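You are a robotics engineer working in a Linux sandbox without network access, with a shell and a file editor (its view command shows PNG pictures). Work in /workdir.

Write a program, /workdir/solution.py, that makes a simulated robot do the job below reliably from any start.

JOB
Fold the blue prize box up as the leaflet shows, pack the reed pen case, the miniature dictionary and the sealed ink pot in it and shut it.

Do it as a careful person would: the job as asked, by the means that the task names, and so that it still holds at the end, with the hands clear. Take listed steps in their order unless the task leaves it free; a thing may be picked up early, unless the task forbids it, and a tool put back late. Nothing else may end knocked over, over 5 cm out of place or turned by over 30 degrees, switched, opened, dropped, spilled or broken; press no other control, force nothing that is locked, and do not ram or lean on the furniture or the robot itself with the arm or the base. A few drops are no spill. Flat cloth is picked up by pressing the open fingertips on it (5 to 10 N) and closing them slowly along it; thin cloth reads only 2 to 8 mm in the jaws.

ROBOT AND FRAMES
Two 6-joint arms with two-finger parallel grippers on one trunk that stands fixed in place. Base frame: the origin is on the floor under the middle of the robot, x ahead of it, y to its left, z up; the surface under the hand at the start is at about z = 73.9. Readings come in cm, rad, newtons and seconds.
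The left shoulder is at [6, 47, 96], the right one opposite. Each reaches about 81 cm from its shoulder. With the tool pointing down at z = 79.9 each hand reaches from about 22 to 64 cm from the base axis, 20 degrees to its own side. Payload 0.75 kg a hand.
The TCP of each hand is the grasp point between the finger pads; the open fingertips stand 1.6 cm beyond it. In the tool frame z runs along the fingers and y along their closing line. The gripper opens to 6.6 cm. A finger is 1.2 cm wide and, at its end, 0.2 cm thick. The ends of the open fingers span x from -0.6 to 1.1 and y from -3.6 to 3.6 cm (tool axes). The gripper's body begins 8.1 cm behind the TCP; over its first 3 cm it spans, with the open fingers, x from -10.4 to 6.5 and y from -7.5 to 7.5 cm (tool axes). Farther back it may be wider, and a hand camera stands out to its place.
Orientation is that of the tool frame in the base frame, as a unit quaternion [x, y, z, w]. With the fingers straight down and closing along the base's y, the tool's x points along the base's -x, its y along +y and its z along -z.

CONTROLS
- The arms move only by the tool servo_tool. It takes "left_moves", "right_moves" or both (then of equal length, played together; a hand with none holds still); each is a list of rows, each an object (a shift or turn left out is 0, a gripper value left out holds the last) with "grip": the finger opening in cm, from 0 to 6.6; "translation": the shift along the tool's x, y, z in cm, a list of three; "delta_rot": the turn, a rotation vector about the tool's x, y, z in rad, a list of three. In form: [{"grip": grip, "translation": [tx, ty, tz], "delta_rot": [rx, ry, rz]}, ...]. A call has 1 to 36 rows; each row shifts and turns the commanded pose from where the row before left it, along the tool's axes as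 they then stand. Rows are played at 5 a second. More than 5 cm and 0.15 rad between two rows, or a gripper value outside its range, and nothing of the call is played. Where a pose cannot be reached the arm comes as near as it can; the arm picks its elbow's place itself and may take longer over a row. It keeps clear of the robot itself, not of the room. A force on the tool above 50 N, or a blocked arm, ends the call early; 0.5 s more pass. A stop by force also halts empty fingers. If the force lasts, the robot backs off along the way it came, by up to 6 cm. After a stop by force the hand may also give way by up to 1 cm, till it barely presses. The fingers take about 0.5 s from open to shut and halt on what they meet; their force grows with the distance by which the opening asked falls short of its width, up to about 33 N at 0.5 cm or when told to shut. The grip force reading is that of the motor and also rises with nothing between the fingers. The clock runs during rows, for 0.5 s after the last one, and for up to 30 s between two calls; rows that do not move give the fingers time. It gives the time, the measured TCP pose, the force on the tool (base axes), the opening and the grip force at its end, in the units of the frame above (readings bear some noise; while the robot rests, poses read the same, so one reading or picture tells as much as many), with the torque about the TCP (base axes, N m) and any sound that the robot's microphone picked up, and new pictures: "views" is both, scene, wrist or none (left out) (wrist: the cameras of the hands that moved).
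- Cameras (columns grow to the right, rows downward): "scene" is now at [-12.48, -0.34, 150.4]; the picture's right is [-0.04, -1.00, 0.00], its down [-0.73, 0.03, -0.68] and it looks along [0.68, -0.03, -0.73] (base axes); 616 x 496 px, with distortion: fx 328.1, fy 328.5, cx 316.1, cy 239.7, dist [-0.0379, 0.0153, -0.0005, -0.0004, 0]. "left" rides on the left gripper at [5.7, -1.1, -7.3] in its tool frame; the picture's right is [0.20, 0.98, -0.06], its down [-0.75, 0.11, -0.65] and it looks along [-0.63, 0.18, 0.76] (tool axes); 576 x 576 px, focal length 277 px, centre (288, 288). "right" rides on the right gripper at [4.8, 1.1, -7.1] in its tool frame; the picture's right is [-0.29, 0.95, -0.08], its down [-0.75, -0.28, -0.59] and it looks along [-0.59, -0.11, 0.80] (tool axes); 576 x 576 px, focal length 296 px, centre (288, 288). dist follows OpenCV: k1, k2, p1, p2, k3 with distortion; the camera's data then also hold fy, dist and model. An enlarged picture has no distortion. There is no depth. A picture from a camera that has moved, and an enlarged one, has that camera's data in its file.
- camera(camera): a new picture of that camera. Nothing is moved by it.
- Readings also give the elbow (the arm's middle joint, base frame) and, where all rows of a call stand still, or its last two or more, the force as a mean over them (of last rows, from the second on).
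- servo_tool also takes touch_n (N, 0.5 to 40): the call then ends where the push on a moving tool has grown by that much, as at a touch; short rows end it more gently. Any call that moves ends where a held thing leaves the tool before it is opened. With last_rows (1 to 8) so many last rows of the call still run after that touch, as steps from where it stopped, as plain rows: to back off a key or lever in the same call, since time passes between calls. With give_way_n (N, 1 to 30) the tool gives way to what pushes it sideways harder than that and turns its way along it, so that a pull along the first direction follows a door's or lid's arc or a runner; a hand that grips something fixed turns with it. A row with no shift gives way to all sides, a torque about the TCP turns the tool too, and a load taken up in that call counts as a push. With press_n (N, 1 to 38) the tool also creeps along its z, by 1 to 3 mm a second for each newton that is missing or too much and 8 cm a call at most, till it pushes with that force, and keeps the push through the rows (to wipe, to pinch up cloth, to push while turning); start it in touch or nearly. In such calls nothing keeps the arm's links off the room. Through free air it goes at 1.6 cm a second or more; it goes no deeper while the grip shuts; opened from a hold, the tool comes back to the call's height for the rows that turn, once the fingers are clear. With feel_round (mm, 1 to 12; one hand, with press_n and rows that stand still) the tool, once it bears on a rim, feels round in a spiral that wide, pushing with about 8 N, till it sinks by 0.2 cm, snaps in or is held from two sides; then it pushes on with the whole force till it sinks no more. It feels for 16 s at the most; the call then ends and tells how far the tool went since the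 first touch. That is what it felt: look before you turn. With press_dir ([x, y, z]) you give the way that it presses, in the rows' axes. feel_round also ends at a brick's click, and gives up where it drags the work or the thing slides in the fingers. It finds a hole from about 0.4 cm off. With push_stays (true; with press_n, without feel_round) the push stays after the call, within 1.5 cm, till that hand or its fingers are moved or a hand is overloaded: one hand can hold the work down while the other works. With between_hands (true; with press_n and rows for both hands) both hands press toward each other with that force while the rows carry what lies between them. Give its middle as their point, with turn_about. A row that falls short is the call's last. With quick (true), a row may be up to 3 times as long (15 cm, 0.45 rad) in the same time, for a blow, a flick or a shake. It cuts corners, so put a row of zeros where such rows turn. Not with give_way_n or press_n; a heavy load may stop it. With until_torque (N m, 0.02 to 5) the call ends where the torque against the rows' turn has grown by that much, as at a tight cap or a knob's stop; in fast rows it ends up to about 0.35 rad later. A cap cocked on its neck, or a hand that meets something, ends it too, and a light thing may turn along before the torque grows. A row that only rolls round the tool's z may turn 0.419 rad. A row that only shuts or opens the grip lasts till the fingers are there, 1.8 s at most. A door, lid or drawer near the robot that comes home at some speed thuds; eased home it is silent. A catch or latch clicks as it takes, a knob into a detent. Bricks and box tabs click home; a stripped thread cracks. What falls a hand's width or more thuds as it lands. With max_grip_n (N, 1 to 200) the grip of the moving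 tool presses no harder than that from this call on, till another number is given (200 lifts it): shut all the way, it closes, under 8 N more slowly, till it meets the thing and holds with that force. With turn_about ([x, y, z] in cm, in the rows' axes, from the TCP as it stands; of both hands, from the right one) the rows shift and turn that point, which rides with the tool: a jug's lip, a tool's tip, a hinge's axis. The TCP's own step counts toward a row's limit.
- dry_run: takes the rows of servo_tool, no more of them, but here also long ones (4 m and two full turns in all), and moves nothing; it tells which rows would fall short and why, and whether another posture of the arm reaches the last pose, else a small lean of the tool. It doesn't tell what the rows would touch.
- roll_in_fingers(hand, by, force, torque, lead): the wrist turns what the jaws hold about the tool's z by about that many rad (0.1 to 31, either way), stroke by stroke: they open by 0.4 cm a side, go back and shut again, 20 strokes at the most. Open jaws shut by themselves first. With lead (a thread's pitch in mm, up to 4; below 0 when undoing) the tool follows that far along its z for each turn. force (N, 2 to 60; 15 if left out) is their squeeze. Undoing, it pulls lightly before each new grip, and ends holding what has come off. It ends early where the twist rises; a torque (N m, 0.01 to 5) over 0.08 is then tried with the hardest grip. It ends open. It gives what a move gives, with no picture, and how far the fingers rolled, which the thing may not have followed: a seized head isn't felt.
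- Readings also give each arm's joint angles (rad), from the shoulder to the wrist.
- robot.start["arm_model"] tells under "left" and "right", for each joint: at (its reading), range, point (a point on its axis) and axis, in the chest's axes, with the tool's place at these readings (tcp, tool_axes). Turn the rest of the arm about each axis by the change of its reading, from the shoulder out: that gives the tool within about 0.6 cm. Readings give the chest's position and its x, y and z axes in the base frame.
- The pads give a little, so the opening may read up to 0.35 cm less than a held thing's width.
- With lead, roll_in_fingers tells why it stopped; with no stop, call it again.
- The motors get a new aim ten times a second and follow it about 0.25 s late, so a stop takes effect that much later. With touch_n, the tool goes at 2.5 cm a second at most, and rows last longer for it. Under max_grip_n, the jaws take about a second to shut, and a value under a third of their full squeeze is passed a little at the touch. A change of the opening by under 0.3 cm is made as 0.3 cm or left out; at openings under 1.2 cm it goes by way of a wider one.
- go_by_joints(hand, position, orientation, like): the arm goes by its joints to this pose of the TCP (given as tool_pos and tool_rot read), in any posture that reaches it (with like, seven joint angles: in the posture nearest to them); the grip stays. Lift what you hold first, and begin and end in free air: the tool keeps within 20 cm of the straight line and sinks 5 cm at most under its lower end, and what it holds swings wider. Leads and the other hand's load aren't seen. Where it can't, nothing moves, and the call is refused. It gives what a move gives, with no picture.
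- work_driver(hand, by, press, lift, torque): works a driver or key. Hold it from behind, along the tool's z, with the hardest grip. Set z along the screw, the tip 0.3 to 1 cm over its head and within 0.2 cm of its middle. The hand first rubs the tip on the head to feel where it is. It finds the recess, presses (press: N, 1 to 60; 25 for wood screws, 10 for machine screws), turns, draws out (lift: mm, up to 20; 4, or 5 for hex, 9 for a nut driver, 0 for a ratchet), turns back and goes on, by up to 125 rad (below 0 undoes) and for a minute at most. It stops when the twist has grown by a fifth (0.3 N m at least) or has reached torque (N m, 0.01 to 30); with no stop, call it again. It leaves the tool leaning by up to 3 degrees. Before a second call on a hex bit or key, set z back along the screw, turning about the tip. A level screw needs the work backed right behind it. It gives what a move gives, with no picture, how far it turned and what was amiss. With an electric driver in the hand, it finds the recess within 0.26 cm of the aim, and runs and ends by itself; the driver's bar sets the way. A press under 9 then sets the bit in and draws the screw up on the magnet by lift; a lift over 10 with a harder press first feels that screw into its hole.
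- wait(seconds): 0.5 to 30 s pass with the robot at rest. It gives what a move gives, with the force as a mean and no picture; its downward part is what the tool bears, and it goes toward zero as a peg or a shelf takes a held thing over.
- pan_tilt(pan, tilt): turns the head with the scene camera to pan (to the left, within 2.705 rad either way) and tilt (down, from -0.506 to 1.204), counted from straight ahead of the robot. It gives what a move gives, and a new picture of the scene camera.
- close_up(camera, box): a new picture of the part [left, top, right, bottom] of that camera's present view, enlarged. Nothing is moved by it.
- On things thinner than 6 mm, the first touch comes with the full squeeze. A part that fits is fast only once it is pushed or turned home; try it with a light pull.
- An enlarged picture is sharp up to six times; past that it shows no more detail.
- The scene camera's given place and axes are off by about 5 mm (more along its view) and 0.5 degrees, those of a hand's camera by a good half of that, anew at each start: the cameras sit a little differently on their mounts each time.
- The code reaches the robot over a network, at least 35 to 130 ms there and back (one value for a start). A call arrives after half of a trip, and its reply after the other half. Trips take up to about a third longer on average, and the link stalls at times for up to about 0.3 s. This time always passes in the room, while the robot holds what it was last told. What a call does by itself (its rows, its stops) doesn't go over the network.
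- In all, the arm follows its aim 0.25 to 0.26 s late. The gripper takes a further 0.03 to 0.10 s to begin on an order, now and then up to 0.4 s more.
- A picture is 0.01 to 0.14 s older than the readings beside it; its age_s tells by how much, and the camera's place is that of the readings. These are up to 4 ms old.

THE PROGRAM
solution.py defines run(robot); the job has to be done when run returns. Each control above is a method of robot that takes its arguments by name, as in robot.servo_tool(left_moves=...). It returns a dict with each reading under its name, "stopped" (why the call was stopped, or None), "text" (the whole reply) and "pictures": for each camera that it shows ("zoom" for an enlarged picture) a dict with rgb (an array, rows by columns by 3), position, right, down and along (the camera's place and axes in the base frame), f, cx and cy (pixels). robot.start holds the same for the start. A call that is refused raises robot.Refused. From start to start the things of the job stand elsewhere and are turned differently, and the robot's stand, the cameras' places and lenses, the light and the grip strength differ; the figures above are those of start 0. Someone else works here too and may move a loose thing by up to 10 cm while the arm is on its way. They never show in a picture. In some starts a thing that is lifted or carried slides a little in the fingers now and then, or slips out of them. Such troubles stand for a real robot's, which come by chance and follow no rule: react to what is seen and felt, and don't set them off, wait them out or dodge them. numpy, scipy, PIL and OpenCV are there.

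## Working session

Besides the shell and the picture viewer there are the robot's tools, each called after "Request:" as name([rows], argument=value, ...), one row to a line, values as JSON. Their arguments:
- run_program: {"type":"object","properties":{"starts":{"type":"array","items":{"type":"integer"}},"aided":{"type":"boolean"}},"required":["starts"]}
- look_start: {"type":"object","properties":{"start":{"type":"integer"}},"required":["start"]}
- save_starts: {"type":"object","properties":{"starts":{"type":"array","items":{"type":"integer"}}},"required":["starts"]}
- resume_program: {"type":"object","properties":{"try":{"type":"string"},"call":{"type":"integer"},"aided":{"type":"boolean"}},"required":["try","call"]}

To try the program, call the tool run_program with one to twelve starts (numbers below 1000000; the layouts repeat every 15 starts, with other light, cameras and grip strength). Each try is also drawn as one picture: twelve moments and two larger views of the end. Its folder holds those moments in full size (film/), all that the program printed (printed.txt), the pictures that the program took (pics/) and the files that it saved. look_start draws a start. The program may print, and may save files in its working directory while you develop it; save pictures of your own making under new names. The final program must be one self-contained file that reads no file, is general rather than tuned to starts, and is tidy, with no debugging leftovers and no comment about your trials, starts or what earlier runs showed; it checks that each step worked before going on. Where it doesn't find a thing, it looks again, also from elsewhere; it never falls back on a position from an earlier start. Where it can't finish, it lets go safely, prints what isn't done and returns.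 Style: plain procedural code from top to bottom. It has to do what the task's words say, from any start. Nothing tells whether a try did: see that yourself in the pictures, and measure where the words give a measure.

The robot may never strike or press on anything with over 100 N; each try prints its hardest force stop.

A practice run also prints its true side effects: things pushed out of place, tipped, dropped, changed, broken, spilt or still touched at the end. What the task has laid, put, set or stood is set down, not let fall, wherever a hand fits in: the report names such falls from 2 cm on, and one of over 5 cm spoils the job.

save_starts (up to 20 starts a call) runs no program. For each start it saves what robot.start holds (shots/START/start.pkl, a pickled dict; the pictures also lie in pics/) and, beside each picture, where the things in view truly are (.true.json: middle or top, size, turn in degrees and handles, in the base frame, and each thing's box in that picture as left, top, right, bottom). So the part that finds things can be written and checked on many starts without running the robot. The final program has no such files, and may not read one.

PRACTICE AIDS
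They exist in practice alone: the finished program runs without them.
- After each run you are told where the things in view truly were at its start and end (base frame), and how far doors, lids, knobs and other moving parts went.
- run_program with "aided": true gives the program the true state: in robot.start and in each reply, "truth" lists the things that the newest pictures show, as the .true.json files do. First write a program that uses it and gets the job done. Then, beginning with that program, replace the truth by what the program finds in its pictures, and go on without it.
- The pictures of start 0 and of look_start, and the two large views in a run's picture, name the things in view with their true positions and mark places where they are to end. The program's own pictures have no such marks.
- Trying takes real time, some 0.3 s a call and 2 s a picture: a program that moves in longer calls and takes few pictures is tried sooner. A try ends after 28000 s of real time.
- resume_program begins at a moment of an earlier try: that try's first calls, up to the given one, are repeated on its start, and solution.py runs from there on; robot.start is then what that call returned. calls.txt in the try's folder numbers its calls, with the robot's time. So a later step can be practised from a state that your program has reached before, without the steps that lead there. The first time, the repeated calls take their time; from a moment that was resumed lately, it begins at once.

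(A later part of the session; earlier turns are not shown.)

```bash
cd /workdir/dev && cat pack.py dbg.py mk.py res.sh lg.sh e0.py e1.py sheet.py
```

```text
from hands import *
# ---------------------------------------------------------------- moving the things

WORK, PACK = (40.5, -9), (39.5, -5.5)
FREE = [(24, -25), (37, -33), (44, -33), (56, -26), (56, 19), (45, 27), (24, 27)]
SPOTS = {PEN: (0, 4.15), BOOK: (-2.6, -1.25), POT: (4.7, -1.4)}


def in_box(name):
    return (abs(apply(inv(S['box']), S['things'][name]['pose'][:3, 3])[:2]) < [8.6, 6.6]).all()


def grasp_pose(h, name):
    """Fingers across the thing's width, leaning along its length as far as the arm's reach needs."""
    thing, period = S['things'][name], 90 if name == POT else 180
    p = thing['pose'][:3, 3]
    outward = yaw_of(S['box']) if in_box(name) else np.degrees(np.arctan2(*(p - shoulder(h))[1::-1]))
    heading = outward + (yaw_of(thing['pose']) - outward + period / 2) % period - period / 2
    thing['pose'] = pose(rz(np.radians(heading)), p)
    tip = pose(aim(heading, np.interp(p[0], [52, 59], [14, 25])), p + Z)
    return leaned(h, leaned(h, tip, tip[:3, 1]), margin=0.3)


def pick(h, name):
    """Goes over the thing, takes its exact place from the hand's camera and grips it."""
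    for _ in range(4):
        tip = grasp_pose(h, name)
        travel({h: key(tip @ pose(None, -6 * Z), 6.6)}, within=0.4)
        thing = S['things'][name]
        seen = [t for t in sightings(hand_picture(h), name, h) if t['cost'] < 75 and distance(t, thing) < 3]
        if not seen:
            raise RuntimeError('it is no longer there')
        S['things'][name] = seen[0]
        if distance(seen[0], thing) < 1.2:
            break
    tip, width = grasp_pose(h, name), S['things'][name]['size'][1]
    move({h: [key(tip @ pose(None, -3.5 * Z), min(width + (1.2 if in_box(name) else 2.6), 6.6))]}, step=1, within=0.15)
    move({h: [tip]}, step=0.6, within=0.2)
    move({h: [key(tip, 0)] * 8}, max_grip_n=15)
    if abs(width_of(h) - width) > 0.9 or np.linalg.norm(gap(tip, tip_of(h))[:3]) > 0.8:
        raise RuntimeError('the grip has missed')
    ARM[h]['load'] = tip
    return tip


def carry_height(name, target):
    """How high the fingertips must be for the thing to pass over all that lies on its way."""
    thing, F = S['things'][name], np.array(list(frames(S['angles']).values()))[RIM_PANEL]
    rims = apply(S['box'], np.einsum('nij,nj->ni', F[:, :3, :3], RIM_POINT) + F[:, :3, 3])
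    points = np.concatenate([rims] + [block(t) + 1.5 * Z for other, t in S['things'].items() if other != name])
    near = outside(points[:, :2], np.r_[block(thing), block(dict(thing, pose=target))][:, :2]) < 4.5
    return max([0.5, *(points[near, 2] - S['box'][2, 3])]) + 2.1


def put(name, h, spot, packing):
    """Carries a thing to a pose on the table, or in the box's frame, and sets it down there."""
    tip = pick(h, name)
    in_hand = inv(S['things'][name]['pose']) @ tip
    target = S['box'] @ spot if packing else spot
    height = carry_height(name, target)
    move({h: [raised(tip, height)]}, step=1)
    move({h: [raised(target @ in_hand, height)]}, step=1.5, within=0.4)
    if packing:
        if look() > 3:
            raise RuntimeError('the box has moved')
        target = S['box'] @ spot
        move({h: [raised(target @ in_hand, 6.3)]}, step=1.2, within=0.15)
    if width_of(h) < 1.5:
        raise RuntimeError('it has slipped out')
    down = pose(None, -0.15 * Z) @ target @ in_hand
    move({h: [down]}, step=0.4)
    if tip_of(h)[2, 3] > down[2, 3] + 0.8:
        raise RuntimeError('it does not go down there')
    ARM[h]['load'], S['things'][name]['pose'] = None, target
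    move({h: [key(down, min(width_of(h) + 0.9, 6.6))] * 4 + [raised(down, 7)]}, step=0.8, max_grip_n=200)


def in_the_way(points):
    return outside(points[:, :2], np.r_[FREE, corners(S['box'], S['angles'])[:, :2]])


def parking_spot(name, h):
    """The nearest bare place on the table that is clear of the work and within easy reach."""
    thing, z = S['things'][name], S['box'][2, 3] - HALF
    xs, ys, pic = np.arange(24, 62, 0.5), np.arange(10, 54, 0.5) * SIDE[h], side_picture(h)
    grid = np.stack(np.meshgrid(xs, ys, indexing='ij'), -1).reshape(-1, 2)
    table = colour_masks(pic, covered(pic, None, z + 1))['table'].astype('f4')
    free = (top_view(pic, cv2.medianBlur(table, 3), z, xs, ys)[0].ravel() > 0.5) | (outside(grid, block(thing)[:, :2]) < 2.5)
    free &= in_the_way(grid) > 1.5
    low_camera = -grasp_pose(h, name)[2, 2] < cos(30)
    for other in set(S['things']) - {name}:
        points = block(S['things'][other])
        free &= outside(grid, np.r_[points, points + 8 * low_camera * X][:, :2]) > 3
    shape = np.ones((2 * np.ceil(thing['size'][:2]) + 3).astype(int))
    fits = cv2.erode(free.reshape(len(xs), -1).astype('u1'), shape, borderValue=0).ravel() > 0
    if not fits.any():
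        raise RuntimeError('there is no room for it')
    cost = np.linalg.norm(grid - thing['pose'][:2, 3], axis=1) + 3 * np.maximum(abs(grid[:, 0] - 47) - 5, 0)
    return pose(None, [*grid[fits][cost[fits].argmin()], z])


def nearer_hand(name):
    return 'left' if (name == PEN if in_box(name) else S['things'][name]['pose'][1, 3] > 0) else 'right'


def make_room(name):
    """Sets a thing aside if it lies where the blank or the hands have to go, or at the end of the arm's reach."""
    def is_clear():
        h = nearer_hand(name)
        return in_the_way(block(S['things'][name])).min() > 1 and -grasp_pose(h, name)[2, 2] > cos(26)

    persist(find_things, name)
    if not is_clear():
        put(name, nearer_hand(name), parking_spot(name, nearer_hand(name)), False)
        persist(find_things, name)
    return is_clear()


def pack(name):
    def is_packed():
        u, v, _ = apply(inv(S['box']), block(S['things'][name])).T
        return abs(u).max() < 7.9 and -5.2 < v.min() and v.max() < 6.6

    persist(find_things, name)
    if not is_packed():
        persist(slide_box, PACK)
        put(name, nearer_hand(name), pose(None, (*SPOTS[name], HALF)), True)
        persist(find_things, name)
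        look()
    return is_packed()


from steps import *
def draw(pic,T,ang={},fit=None,sc=1):
    im=cv2.resize(pic['rgb'],None,fx=sc,fy=sc,interpolation=cv2.INTER_CUBIC); F=frames(ang)
    if fit is None or 'k' not in fit:
      for n,q in PANELS.items():
        Q=apply(T@F[n],np.c_[q[3],np.zeros(len(q[3]))])
        if (Q[:,2]>1).all(): cv2.polylines(im,[((project(pic,Q)+.5)*sc*16-8).astype('i4')],True,(255,255,0),1,cv2.LINE_AA,4)
    else:
      for k,g in zip(fit['k'],fit['good']):
        p=project(pic,apply(T@F[NAMES[RIM_PANEL[k]]],RIM_POINT[k]))
        cv2.circle(im,tuple(((p+.5)*sc).astype(int)),1,(0,255,0) if g else (255,0,0),-1)
    return im
import pickle,base64,time
from PIL import Image
np.set_printoptions(precision=2,suppress=True,linewidth=200)
TN={'':'floor','inner wall':'inner','wall top':'top','front wall':'front','back wall':'back','lid':'lid','lid flap':'flap','left side':'near','right side':'far','left front ear':'near_fe','right front ear':'far_fe','left back ear':'near_be','right back ear':'far_be','left lid wing':'near_wing','right lid wing':'far_wing'}
D=dict(done=0,skip=0,depth=0,stop=999,held=False,t0=time.time())
def log(*a):
    print(*a,file=open('log.txt','a'))
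class Spy:
    def __init__(s,r): s.r=r; s.n=0; s.truth={}; s.fresh={}; s.start=r.start; s.Refused=r.Refused; s.note(r.start)
    def note(s,o):
        if o.get('truth') and o.get('pictures'):
            s.fresh={TN.get(t['name'].replace('blue prize box','').strip(),t['name']):t for t in o['truth']}
            for n in SIZES:
                if n in s.fresh and n in s.truth and np.abs(np.subtract(s.fresh[n]['centre'],s.truth[n]['centre'])).max()>.25:
                    t=s.fresh[n]; log('   THING',n.split()[-1],s.truth[n]['centre'],'->',t['centre'],t['yaw'],t.get('tilt'))
            s.truth.update(s.fresh)
    def __getattr__(s,n):
        f=getattr(s.r,n)
        def g(**k):
            s.n+=1; o=f(**k); s.note(o)
            if n not in('close_up','camera','dry_run','pan_tilt'):
                for l in o['text'].split('\n'):
                    if l.strip() and not l.startswith(('time_s','left_','right_','chest','head pan')) and 'joints allow' not in l and 'stops so far' not in l: log('   [%d %.0fs]'%(s.n,o['time_s']),l[:110])
            return o
        return g
def ckpt(tag):
    pickle.dump(({k:v for k,v in S.items() if k not in('robot','check')},ARM,S['robot'].n,D['done'],S['robot'].truth),open('ck_%s_%d.pkl'%(tag,S['robot'].n),'wb'))
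_begin=begin
def begin(robot):
    if 'BLOB' not in globals(): return _begin(Spy(robot))
    s,a,n,D['skip'],t=pickle.loads(base64.b64decode(BLOB)); S.update(clicks=0); S.update(s); ARM.update(a); S['robot']=Spy(robot); S['robot'].n=n; S['robot'].truth=t
_persist=persist
def persist(step,*args):
    top=D['depth']==0
    if top:
        D['done']+=1
        if D['done']<=D['skip']: return
        if D['done']>D['stop']: raise SystemExit
    tag=step.__name__+' '+' '.join(a.split()[-1] for a in args if isinstance(a,str))
    def f(*a):
        n=S['robot'].n
        if top: log('== %d %s #%d t%.0f real %.0f'%(D['done'],tag,n,S['reply']['time_s'],time.time()-D['t0']))
        try: ok=step(*a)
        except RuntimeError as e: log('   ERROR',tag,e); fail(); raise
        if not ok: log('   FAILED',tag); print('failed',tag,S['robot'].n); fail()
        return ok
    f.__name__=step.__name__; D['depth']+=1
    try: _persist(f,*args)
    finally: D['depth']-=1
    if top: ckpt('%02d'%D['done'])
def fail():
    D['fails']=D.get('fails',0)+1
    if D['fails']>=D.get('maxfail',99): peek('failed'); raise SystemExit
def rep(h,tag=''):
    B=inv(S['box']); log('  ',tag,h,'goal',(B@ARM[h]['goal'])[:3,3],'at',(B@tip_of(h))[:3,3],'push',ARM[h]['push'].round(1),'F',S['reply'][h+'_wrist_force'],'w',width_of(h),S['reply'][h+'_grasp_force'])
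_insist=insist
def insist(h,*a,**k): _insist(h,*a,**k); rep(h,'insist')
def edge_pts(p,step=1.0):
    p=np.array(p,float); out=[]
    for a,b in [(i,(i+1)%4) for i in range(4)]+[(4+i,4+(i+1)%4) for i in range(4)]+[(i,i+4) for i in range(4)]:
        out+=list(np.linspace(p[a],p[b],int(np.linalg.norm(p[a]-p[b])/step)+2))
    return np.array(out)
BLK=[ring(*b[:4],b[4])+ring(*b[:4],b[5]) for b in HAND_BLOCKS]
BODYP=np.concatenate([edge_pts(b) for b in BLK]); BODYS=[hull(b) for b in BLK]
FING=[ring(-0.2,.8,0,s*.26,1.78)+ring(-2.8,2.4,s*.6,s*3.3,-5.5) for s in (-1,1)]; FINGP=[edge_pts(f) for f in FING]; FINGS=[hull(f) for f in FING]
def hand_geo(T,w):
    return apply(T,np.concatenate([BODYP,FINGP[0]-[0,w/2,0],FINGP[1]+[0,w/2,0]])), placed(np.array(BODYS+[placed(FINGS[0],pose(None,(0,-w/2,0))),placed(FINGS[1],pose(None,(0,w/2,0)))]),T)
def sdist(P,solids): return (solids[...,:3]@P.T+solids[...,3:]).max(1).min()
_command_for,_send=command_for,send; PEND={h:[] for h in SIDE}
def command_for(h,goal,grip,push):
    PEND[h].append((goal,grip)); return _command_for(h,goal,grip,push)
def send(commands,**o):
    check(commands); _send(commands,**o)
    if D.get('trace') and D['trace'](D['done']):
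        for h in commands: rep(h,'#%d'%S['robot'].n)
def check(commands):
    n=max(map(len,commands.values())); m={}
    def low(k,v): m[k]=min(m.get(k,99),v)
    for i in list(range(n))[::-2]:
        G={}
        for h in SIDE:
            tip,w=PEND[h][i] if h in commands else (ARM[h]['goal'],ARM[h]['grip'])
            G[h]=hand_geo(reachable(h,tip)@inv(TIP),w)
            if h in commands:
                T=commands[h][i][0]; q=ik(h,T); P=hand_geo(T,w)[0]
                low(h+' slab',np.maximum(P[:,0]-17.8,P[:,2]-83.5).min()-1); low(h+' q5',np.degrees(q[4])-10); low(h+' lim',np.degrees(np.minimum(q-LOW,HIGH-q)[[0,3,4,5]].min())-4)
                if 'box' in S:
                    low(h+' low',G[h][0][:len(BODYP),2].min()-S['box'][2,3]-1.5); low(h+' far',63.5-G[h][0][:,0].max())
                    low(h+' reach',spare(h,tip)+3*(tip[2,3]>S['box'][2,3]+6))
        low('hands',min(sdist(G['left'][0],G['right'][1]),sdist(G['right'][0],G['left'][1]))-1)
    for h in SIDE: PEND[h].clear()
    bad={k:round(float(v),1) for k,v in m.items() if v<-.05}
    old=S.get('bad',{}); S['bad']=bad
    if any(v<old.get(k,.3)-.3 for k,v in bad.items()): log('   CHECK',S['robot'].n+1,bad)
def true_box():
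    r=S['robot']; f=r.truth['floor']; ys=[f['yaw']]
    for k,off in(('back',0),('front',180),('near',90),('far',-90)):
        if k in r.fresh: a=r.fresh[k]['axis']; ys.append((np.degrees(np.arctan2(a[1],a[0]))-off+180)%360-180)
    return pose(rz(np.radians(np.mean(ys))),f['centre'])
def record(pic,tag):
    r=S['robot']
    pickle.dump(dict(pic={k:v for k,v in pic.items() if k not in('soft','blue','linear','rgb')},png=cv2.imencode('.png',pic['rgb'])[1],S={k:({a:b for a,b in v.items() if a!='pictures'} if k=='reply' else v) for k,v in S.items() if k not in('robot','check')},ARM={h:{k:v for k,v in ARM[h].items() if k!='views'} for h in SIDE},fresh=r.fresh,truth=r.truth),open('s_%03d_%s.pkl'%(r.n,tag),'wb'))
def changes():
    r=S['robot']; A={k:t['now'] for k,t in r.truth.items() if 'now' in t}
    old=D.setdefault('shown',{}); ch={k:v for k,v in A.items() if abs(v-old.get(k,0))>1.5}; old.update(ch)
    return A,' '.join('%s=%.0f'%kv for kv in sorted(ch.items()))
def peek(tag):
    scene_picture(corners(S['box'],S['angles']),14); r=S['robot']
    if r.truth: f=r.truth['floor']; log('  ',tag,'#%d'%r.n,changes()[1],f['centre'][:2],f['yaw'],f['tilt'] or '')
_wait=wait
def wait(s):
    _wait(s)
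    if D['held']: peek('held')
_fit_box=fit_box
def fit_box(pic,*a,**k): D['fit']=f=_fit_box(pic,*a,**k); D['pic']=pic; return f
_look=look
def look(**ranges):
    r=S['robot']; n=r.n; d=_look(**ranges); o='   look #%d%s d%.1f s%.2f (%.1f %.1f %.1f)'%(r.n,'!'*(r.n-n-1),d,D['fit']['share'],*S['box'][:2,3],yaw_of(S['box']))
    if D.get('rec'): record(D['pic'],'look')
    if not r.truth: log(o,' '.join('%s=%.0f'%(k,S['angles'][k]) for k in ranges)); return d
    if D['done']<=8 and d<.3: S['toff']=inv(S['scene'])@S['box']@inv(true_box())
    e=gap(S['box'],S['scene']@S.get('toff',np.eye(4))@true_box()); A,ch=changes()
    bad=' '.join('%s %.0f/%.0f'%(k,v,A.get(k,0)) for k,v in S['angles'].items() if abs(v-A.get(k,0))>(2.5 if k in ranges else 6))
    log(o,ch,'OFF %.1f %.1f %.1f'%(e[0],e[1],np.degrees(e[5])) if np.hypot(*e[:2])>.25 or abs(e[5])>.03 else '','EST '+bad if bad else '')
    return d
_sightings=sightings
def sightings(pic,name,own=None):
    f=_sightings(pic,name,own); r=S['robot']; o=''
    if D.get('rec'): record(pic,name.split()[-1])
    if f and name in r.truth and 'toff' in S:
        t=r.truth[name]; T=S['scene']@S['toff']; per=90 if name==POT else 180
        o='err %s %.0f'%((f[0]['pose'][:2,3]-apply(T,t['centre'])[:2]).round(1),(yaw_of(f[0]['pose'])-t['yaw']-yaw_of(T)-90*(name==BOOK)+per/2)%per-per/2)
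    log('   see #%d'%r.n,own or 'scene',name.split()[-1],[int(t['cost']) for t in f],*([f[0]['pose'][:2,3].round(1),apply(inv(S['box']),f[0]['pose'][:3,3]).round(1),f[0]['size'].round(1)] if f else []),o)
    return f
_work=work
def work(paths,step=2.5,**o):
    c=D.get('chunk',{}).get(D['done'])
    if not c: return _work(paths,step,**o)
    n=max(map(len,paths.values()))
    for i in range(0,n,c):
        _work({h:p[i:i+c] or p[-1:] for h,p in paths.items()},step,**o)
        for h in paths: rep(h)
        peek('row %d/%d'%(min(i+c,n),n))
import sys,base64,re,os
# mk.py exp.py [ckpt.pkl]
os.chdir('/workdir/dev')
parts=[f for f in ['model.py','kin.py','see.py','ctl.py','calib.py','things.py','hands.py','pack.py','fold.py','steps.py'] if os.path.exists(f)]
if sys.argv[1]!='final': parts+=['dbg.py',sys.argv[1]]
s=''.join(open(f).read() for f in parts)
s=re.sub(r'(?m)^from (model|kin|see|ctl|calib|things|hands|pack|fold|steps|dbg) import \*\n','',s)
if len(sys.argv)>2: s+='\nBLOB=%r\n'%base64.b64encode(open('/workdir/'+sys.argv[2],'rb').read())
compile(s,'s','exec'); open('../solution.py','w').write(s)
#!/bin/bash
# res.sh run ck 'python settings'  -> builds solution.py for resume_program
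cd /workdir; f=$(ls runs/$1/ck_$2_*.pkl); echo "$3" > dev/e2.py; python3 dev/mk.py e2.py $f; echo $f
#!/bin/bash
cd /workdir; cat $(ls -d runs/* | tail -1)/log.txt | cut -c1-${1:-170}

D.update(rec=True,held=True,maxfail=3)
import sys,glob
from PIL import Image, ImageDraw
# usage: sheet.py out cols scale files...
out,cols,sc=sys.argv[1],int(sys.argv[2]),float(sys.argv[3]); fs=sys.argv[4:]
ims=[Image.open(f).convert('RGB') for f in fs]
w=int(max(i.width for i in ims)*sc); h=int(max(i.height for i in ims)*sc)
W=Image.new('RGB',(w*cols,h*((len(ims)+cols-1)//cols)))
for k,i in enumerate(ims):
    i=i.resize((int(i.width*sc),int(i.height*sc)),Image.LANCZOS).point(lambda v:int(255*(v/255)**0.7))
    ImageDraw.Draw(i).text((3,3),fs[k].split('/')[-1],fill=(255,255,0))
    W.paste(i,((k%cols)*w,(k//cols)*h))
W.save(out)
```

```bash
cd /workdir && ls runs | tail -12; ls runs/049_start0 | head -80; cat dev/e14.py
```

```text
045_start14
045_start2
045_start3
045_start4
045_start5
045_start7
045_start8
045_start9
046_start0
047_start0
048_start0
049_start0
calls.txt
ck_18_304.pkl
ck_19_326.pkl
ck_20_338.pkl
ck_21_348.pkl
ck_22_367.pkl
ck_23_378.pkl
ck_24_386.pkl
ck_25_406.pkl
ck_26_435.pkl
ck_27_458.pkl
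ck_28_482.pkl
ck_29_553.pkl
film
film.png
log.txt
pics
printed.txt
s_304_look.pkl
s_306_look.pkl
s_309_look.pkl
s_312_look.pkl
s_314_look.pkl
s_320_look.pkl
s_326_look.pkl
s_328_look.pkl
s_332_look.pkl
s_338_look.pkl
s_340_look.pkl
s_342_look.pkl
s_348_look.pkl
s_349_look.pkl
s_351_look.pkl
s_354_look.pkl
s_356_look.pkl
s_367_look.pkl
s_378_look.pkl
s_386_look.pkl
s_388_look.pkl
s_390_look.pkl
s_392_look.pkl
s_406_look.pkl
s_408_case.pkl
s_409_look.pkl
s_412_case.pkl
s_425_look.pkl
s_434_case.pkl
s_435_look.pkl
s_436_dictionary.pkl
s_437_look.pkl
s_439_dictionary.pkl
s_452_look.pkl
s_457_dictionary.pkl
s_458_look.pkl
s_459_pot.pkl
s_460_look.pkl
s_463_pot.pkl
s_473_look.pkl
s_481_pot.pkl
s_482_look.pkl
s_483_look.pkl
s_484_look.pkl
s_486_look.pkl
s_491_look.pkl
s_511_look.pkl
s_553_look.pkl
solution.py
def spot_on(name, v, **angles):
    p = apply(frames(angles)[name], [0, v, -HALF])
    return p[1] - 6.65, p[2]

def shut2():
    C = crease_frame('back', 0)
    def side_grip(grip, back=0, force=0):
        return key(S['box'] @ pose(aim(90, 35, 0), (-8.7, -3, 3)) @ pose(None, -back * Z), grip, -force * Z)
    def at(back, lid, force=0):
        C = crease_frame('back', 0)
        width = np.interp(back + lid, [60, 120], [2, 6.6])
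        R = tilted(C, aim(0, 0, 0), np.interp(back + lid, [50, 130, 160], [65, 35, 32]))
        return key(pad(C, R, *lid_spot(back, lid, 5.5), -width - 0.3), width, -force * Z)
    def tuck(lid, flap, off=0, force=0):
        C = crease_frame('back', 0)
        x, z = spot_on('flap', 23.25 + 2.4, back=90, lid=lid, flap=flap)
        return key(pose(S['box'][:3, :3] @ aim(90, 55, 90), apply(C, [x - 0.15 - off, 0, z])), 0, force * C[:3, 0])
    travel({'right': side_grip(2.5), 'left': key(pose(None, 9 * C[:3, 0]) @ at(38, 0)[0], 2)}, height=12)
    move({'right': [side_grip(0)] * 4 + [side_grip(0, 0, 8)]}, max_grip_n=15)
    move({'left': [at(38, 0), at(50, 3), at(60, 6), at(70, 10), at(80, 16), at(88, 26), at(90, 36), at(90, 44)]}, step=0.6); rep('left'); tlook('half')
    move({'right': [side_grip(0)] * 3 + [side_grip(2.5)] * 3 + [side_grip(2.5, 8)]}, max_grip_n=200); tlook('let go')
    move({'left': [at(90, a, 2) for a in (55, 61)]}, step=0.4); rep('left'); tlook('wings'); ckpt('j')
    L, F = S['angles']['lid'], S['angles']['flap']
    travel({'right': tuck(L, F, 2)}, height=10, within=0.15)
    move({'right': [tuck(L, F), tuck(L, 80, 0, 2), tuck(L + 2, 106, 0, 4)]}, step=0.3); rep('right'); B = S['box']; tlook('pushed'); S['box'] = B
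    move({'right': [tuck(77, 106, 0, 4)], 'left': [at(90, 77, 2)]}, step=0.3); rep('right'); tlook('in'); S['box'] = B
    move({'right': [tuck(74, 90, 2)]}, step=0.5); tlook('flap'); S['box'] = B
    move({'left': [at(90, 90, 4)]}, step=0.15); rep('left'); tlook('down'); ckpt('k')
    top = lambda z, f=0: key(S['box'] @ pose(aim(90, 45, 90), (0, -5.2, z)), 0, -f * Z)
    move({'right': [top(7.5), top(5.6)]}); move({'right': [top(4.6, 4)]}, step=0.15); rep('right'); tlook('pressed')
    wait(8)
    move({'left': [at(90, 90), raised(at(90, 90)[0], 22)]}, step=2); tlook('left off')
    move({'right': [top(5), top(9)]}, step=0.3); tlook('free')

def run(robot):
    restore(robot,BLOB)
    for name,along,up,end in (('far_wing',19.5,aim(-90,18,180),156),('near_wing',19.5,aim(-90,18,180),152),('flap',0,aim(-90,15,-90),98)):
        fold_rim(name,along,up,end); tlook('free')
    away('right'); away('left'); tlook('rims'); ckpt('h')
    raise_back(pose(None,(40,-8,S['box'][2,3]))); away('right'); tlook('back'); ckpt('i')
    shut2(); wait(10); tlook('end')
```

```bash
cd /workdir && sed -n '/== 29/,$p' runs/049_start0/log.txt | cut -c1-200; echo ------; cat runs/044_start0/printed.txt | cut -c1-220; cat dev/e15.py; ls runs/044_start0 runs/044_start0/pics | head -50
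```

```text
== 29 shut_lid  #482 t954 real 320
   look #483 d0.0 s0.62 (39.9 -5.9 0.3)   EST top 90/82 inner 90/97
   look #484 d0.0 s0.62 (39.9 -5.9 0.3)   EST top 90/82 inner 90/97
   look #486 d0.0 s0.67 (39.9 -5.9 0.3)   EST top 90/82 inner 90/97
    right goal [-8.7 -3.   3. ] at [-8.51 -2.94  2.93] push [0. 0. 0.] F [5.0, 4.0, -3.2] w 2.56 0.4
    left goal [ 0.   24.01  5.03] at [ 0.   23.87  4.82] push [0. 0. 0.] F [4.3, -1.1, -3.9] w 1.98 0.1
   row 1/1 #490  [39.0, -6.5] -1.0 
   look #491 d0.0 s0.72 (39.9 -5.8 0.1)   EST top 90/82 inner 90/97
    right goal [-8.7 -3.   3. ] at [-8.55 -2.9   2.92] push [0. 0. 0.] F [0.8, -0.2, -0.4] w 0.22 32.7
   row 3/5 #493  [39.3, -6.5] -1.0 
    right goal [-8.7 -3.   3. ] at [-8.52 -2.91  2.96] push [ 0.  0. -8.] F [-1.1, 0.4, 16.2] w 0.22 17.6
   row 5/5 #495  [39.3, -6.5] -1.0 
    left goal [ 0.   12.58  7.24] at [-0.06 12.56  6.51] push [0. 0. 0.] F [-0.7, 2.1, -5.3] w 1.98 0.1
   row 3/9 #497 back=56 near_be=86 [39.3, -6.5] -1.0 
    left goal [0.  8.7 7.9] at [0.12 8.84 7.31] push [0. 0. 0.] F [-1.7, 4.1, 0.0] w 4.68 0.0
   row 6/9 #499 back=86 far_be=89 lid=4 near_be=89 [39.3, -6.5] -1.0 
    left goal [0.   5.47 6.24] at [0.45 5.42 6.58] push [0. 0. 0.] F [-4.9, 7.5, 3.3] w 6.34 0.1
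   row 9/9 #501 back=91 lid=39 [39.3, -6.5] -1.0 
    right goal [-8.7 -3.   3. ] at [-8.55 -2.86  2.98] push [0. 0. 0.] F [-0.8, -1.7, -0.4] w 0.18 32.8
   row 3/7 #503  [39.3, -6.4] -1.0 
    right goal [-8.7 -3.   3. ] at [-8.6  -2.77  3.01] push [0. 0. 0.] F [0.2, 0.6, -2.5] w 2.48 0.0
   row 6/7 #505  [39.3, -6.6] -1.0 
    right goal [-8.7  -8.74 11.19] at [-9.09 -8.56 10.86] push [0. 0. 0.] F [4.8, 5.2, -2.8] w 2.48 0.0
   row 7/7 #507  [39.3, -6.6] -1.0 
    left goal [-0.    4.44  4.98] at [0.41 4.23 5.32] push [ 0.  0. -2.] F [-2.9, 4.2, 6.1] w 6.41 1.7
   row 2/2 #509 lid=56 [39.3, -6.6] -1.0 
   look #511 d0.3 s0.63 (40.1 -6.0 -0.2)   EST top 90/82 inner 90/97
    right goal [ 0.   -6.28  9.05] at [ 0.07 -6.23  8.95] push [0. 1. 0.] F [1.1, -1.4, 3.3] w 0.0 25.9
   row 2/2 #516 flap=67 lid=61 [39.3, -6.6] -1.0 
    left goal [-0.    4.83  5.51] at [-0.19  4.33  5.68] push [-0. -1.  0.] F [0.8, 0.4, 1.6] w 6.37 0.8
   THING case [39.7, -1.9, 75.3] -> [39.6, -2.3, 75.3] -2.0 0
   THING dictionary [36.2, -7.5, 75.4] -> [36.2, -7.9, 75.4] -92.0 0
   THING pot [44.1, -8.1, 75.8] -> [44.1, -8.5, 75.8] 179.0 0
   row 2/2 #518 flap=78 lid=58 [39.2, -7.0] -1.0 
    right goal [-0.   -4.61  7.73] at [-0.14 -3.97  7.84] push [0. 5. 0.] F [-5.3, -3.9, 1.8] w 0.0 25.7
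    left goal [-0.    4.83  5.51] at [-0.51  4.12  5.94] push [-0. -5.  0.] F [-1.6, 3.4, 0.8] w 6.34 0.1
   THING case [39.6, -2.3, 75.3] -> [39.3, -2.9, 75.3] -1.0 0
   THING dictionary [36.2, -7.9, 75.4] -> [36.0, -8.6, 75.4] -90.0 0
   THING pot [44.1, -8.5, 75.8] -> [43.9, -9.0, 75.8] -180.0 0
   row 3/3 #520 back=86 flap=57 lid=47 [39.0, -7.6] 0.0 
   insist left goal [-0.    4.83  5.51] at [0.18 5.04 5.32] push [-1.4  7.7  2.7] F [-2.2, 1.3, -0.3] w 6.37 1.1
   insist right goal [-0.   -4.61  7.73] at [ 0.25 -4.5   7.94] push [-2.2 -9.1  7.6] F [4.3, 2.8, -3.8] w 0.0 25.9
    right goal [-0.   -4.93  6.43] at [ 0.18 -4.81  6.66] push [-2.2 -9.1  7.6] F [1.4, 0.6, 2.8] w 0.0 26.2
   THING case [39.3, -2.9, 75.3] -> [39.9, -2.9, 75.3] -2.0 0
   THING dictionary [36.0, -8.6, 75.4] -> [36.4, -8.5, 75.4] -92.0 0
   THING pot [43.9, -9.0, 75.8] -> [44.3, -9.1, 75.8] 179.0 0
   row 3/6 #527 back=80 flap=49 lid=56 [39.4, -7.6] -1.0 
    right goal [-0.   -5.13  4.44] at [ 0.18 -5.06  4.72] push [-2.2 -9.1  7.6] F [-3.0, -1.2, 3.2] w 0.0 26.2
   row 6/6 #529  [39.4, -7.6] -1.0 
    left goal [0.   4.   4.43] at [0.63 3.62 5.95] push [-0. -4.  0.] F [-7.1, 13.5, 10.5] w 6.3 0.1
   THING case [39.9, -2.9, 75.3] -> [40.3, -3.9, 75.3] -2.0 0
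   THING dictionary [36.4, -8.5, 75.4] -> [36.8, -9.5, 75.4] -92.0 0
   THING pot [44.3, -9.1, 75.8] -> [44.6, -10.2, 75.8] 178.0 0
   row 1/1 #531 back=91 flap=62 lid=52 [39.8, -8.6] -2.0 
    right goal [-0.   -7.25  5.75] at [-0.38 -7.12  5.15] push [0. 0. 0.] F [5.3, 2.2, -6.3] w 0.0 25.8
    left goal [-0.    3.95  4.33] at [0.42 3.65 5.47] push [0. 0. 0.] F [-4.0, 6.7, 6.8] w 6.41 1.7
   row 2/2 #533 back=88 flap=30 lid=62 [39.7, -8.6] -2.0 
    right goal [-0.  -4.4  4.5] at [-0.12 -3.73  4.45] push [0. 0. 0.] F [-5.6, -6.9, 2.9] w 0.0 25.9
   THING case [40.2, -3.9, 75.3] -> [40.6, -3.2, 75.3] -2.0 0
   THING dictionary [36.6, -9.4, 75.4] -> [37.1, -8.8, 75.4] -92.0 0
   THING pot [44.5, -10.1, 75.8] -> [45.0, -9.3, 75.8] 179.0 0
   row 1/1 #540 back=85 flap=-25 lid=71 [40.1, -7.9] -1.0 
   insist right goal [-0.  -4.4  4.5] at [-0.35 -4.47  4.09] push [-1.6 -5.1  2.8] F [5.4, 3.9, -6.5] w 0.0 25.9
   THING case [40.6, -3.2, 75.3] -> [40.2, -3.3, 75.3] -1.0 0
   THING dictionary [37.1, -8.8, 75.4] -> [36.8, -8.9, 75.4] -91.0 0
   THING pot [45.0, -9.3, 75.8] -> [44.7, -9.4, 75.8] 180.0 0
   held #543 back=86 flap=-16 [39.8, -8.0] -1.0 
    right goal [-0.  -4.4  6. ] at [-0.42 -4.27  5.54] push [0. 0. 0.] F [5.8, 3.2, -4.6] w 0.0 25.5
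   THING case [40.2, -3.3, 75.3] -> [40.2, -4.8, 75.3] 0.0 0
   THING dictionary [36.8, -8.9, 75.4] -> [37.0, -10.6, 75.4] -90.0 0
   THING pot [44.7, -9.4, 75.8] -> [44.8, -10.9, 75.8] -179.0 0
   row 1/1 #547 back=50 far_be=86 lid=41 near_be=86 [39.9, -9.6] 0.0 
    right goal [  0. -12.  13.] at [ -0.19 -11.66  12.68] push [0. 0. 0.] F [6.9, 2.6, -2.7] w 0.0 25.6
   row 1/1 #549 flap=-6 [39.9, -9.6] 0.0 
   held #552  [39.9, -9.6] 0.0 
   look #553 d3.1 s0.46 (40.8 -9.0 1.1)   EST top 90/82 inner 90/97 back 96/50 lid 93/41 flap 86/-6 far_wing 88/95 near_wing 91/94
------
    right goal [ 0.  -4.9  8.1] at [ 0.07 -4.96  8.29] F [-4.7, -8.8, 3.1] w 0.0
pushed #275 t603 flap=92 lid=63 [39.1, -8.5, 74.0] -2.0 
    right goal [-0.   -4.34  8.1 ] at [ 0.17 -4.45  8.27] F [-6.7, -10.3, 3.3] w 0.0
pushed #277 t605 flap=90 lid=66 [39.3, -8.0, 74.0] -2.0 
    right goal [ 0.  -3.7  8.1] at [ 0.29 -4.    8.17] F [-6.0, -11.8, 4.0] w 0.0
pushed #279 t606 flap=87 lid=68 [39.5, -7.5, 74.0] -2.0 
    right goal [ 0.   -2.96  8.1 ] at [ 0.49 -3.51  8.05] F [-5.8, -14.6, 3.7] w 0.0
pushed #281 t608 back=87 lid=72 [39.7, -7.2, 74.0] -2.0 
    right goal [ 0.   -3.55  5.08] at [-0.02 -3.48  5.06] F [1.3, -4.2, 2.2] w 0.0
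in #283 t611 back=86 flap=125 lid=80 [39.8, -8.0, 74.0] -3.0 
flap #285 t614 flap=91 lid=84 [39.1, -8.3, 74.0] -3.0 
    left goal [0.   4.08 2.62] at [0.08 4.25 2.45] F [-1.2, 2.9, 6.4] w 6.59
down #287 t617 back=87 flap=85 lid=95 [39.1, -8.5, 74.0] -3.0 
CKPT k 287 t 617.0
    right goal [ 0.  -5.2  4.6] at [-0.13 -5.21  4.35] F [-1.2, -1.0, 7.4] w 0.0
pressed #290 t620  [39.1, -8.5, 74.0] -3.0 
left off #293 t632  [39.1, -8.5, 74.0] -3.0 
free #295 t636  [39.0, -8.5, 74.0] -3.0 
end #297 t662  [39.0, -8.5, 74.0] -3.0 
def spot_on(name, v, **angles):
    p = apply(frames(angles)[name], [0, v, -HALF])
    return p[1] - 6.65, p[2]

def shut2():
    C = crease_frame('back', 0)
    def side_grip(grip, back=0, force=0):
        return key(S['box'] @ pose(aim(90, 35, 0), (-8.7, -3, 3)) @ pose(None, -back * Z), grip, -force * Z)
    def at(back, lid, force=0):
        C = crease_frame('back', 0)
        width = np.interp(back + lid, [60, 120], [2, 6.6])
        R = tilted(C, aim(0, 0, 0), np.interp(back + lid, [50, 130, 160], [65, 35, 32]))
        return key(pad(C, R, *lid_spot(back, lid, 5.5), -width - 0.3), width, -force * Z)
    def tuck(lid, flap, off=0, force=0):
        C = crease_frame('back', 0)
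        x, z = spot_on('flap', 23.25 + 2.4, back=90, lid=lid, flap=flap)
        return key(pose(S['box'][:3, :3] @ aim(90, 55, 90), apply(C, [x - 0.15 - off, 0, z])), 0, force * C[:3, 0])
    L, F = S['angles']['lid'], S['angles']['flap']
    travel({'right': tuck(L, F, 2)}, height=10, within=0.15)
    move({'right': [tuck(L, F), tuck(L, 80, 0, 2), tuck(L + 2, 106, 0, 4)]}, step=0.3); rep('right'); B = S['box']; tlook('pushed'); S['box'] = B
    off = 0
    for _ in range(3):
        if S['angles']['flap'] > 105: break
        off -= (108 - S['angles']['flap']) * 0.035
        move({'right': [tuck(L + 2, 106, off, 4)]}, step=0.2); rep('right'); tlook('pushed'); S['box'] = B
    move({'right': [tuck(75, 106, off, 4)], 'left': [at(90, 77, 2)]}, step=0.3); rep('right'); tlook('in'); S['box'] = B
    move({'right': [tuck(74, 90, 2)]}, step=0.5); tlook('flap'); S['box'] = B
    move({'left': [at(90, 90, 4)]}, step=0.15); rep('left'); tlook('down'); ckpt('k')
    top = lambda z, f=0: key(S['box'] @ pose(aim(90, 45, 90), (0, -5.2, z)), 0, -f * Z)
    move({'right': [top(7.5), top(5.6)]}); move({'right': [top(4.6, 4)]}, step=0.15); rep('right'); tlook('pressed')
    wait(8)
    move({'left': [at(90, 90), raised(at(90, 90)[0], 22)]}, step=2); tlook('left off')
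    move({'right': [top(5), top(9)]}, step=0.3); tlook('free')

def run(robot):
    restore(robot,BLOB)
    shut2(); wait(25); tlook('end')
runs/044_start0:
calls.txt
ck_k.pkl
film
film.png
pics
printed.txt
s_275_pushed.pkl
s_275_pushed.png
s_277_pushed.pkl
s_277_pushed.png
s_279_pushed.pkl
s_279_pushed.png
s_281_pushed.pkl
s_281_pushed.png
s_283_in.pkl
s_283_in.png
s_285_flap.pkl
s_285_flap.png
s_287_down.pkl
s_287_down.png
s_290_pressed.pkl
s_290_pressed.png
s_293_left off.pkl
s_293_left off.png
s_295_free.pkl
s_295_free.png
s_297_end.pkl
s_297_end.png
solution.py

runs/044_start0/pics:
320_zoom.json
320_zoom.png
325_zoom.json
325_zoom.png
327_zoom.json
327_zoom.png
329_zoom.json
329_zoom.png
331_zoom.json
331_zoom.png
333_zoom.json
333_zoom.png
335_zoom.json
335_zoom.png
337_zoom.json
337_zoom.png
340_zoom.json
340_zoom.png
```

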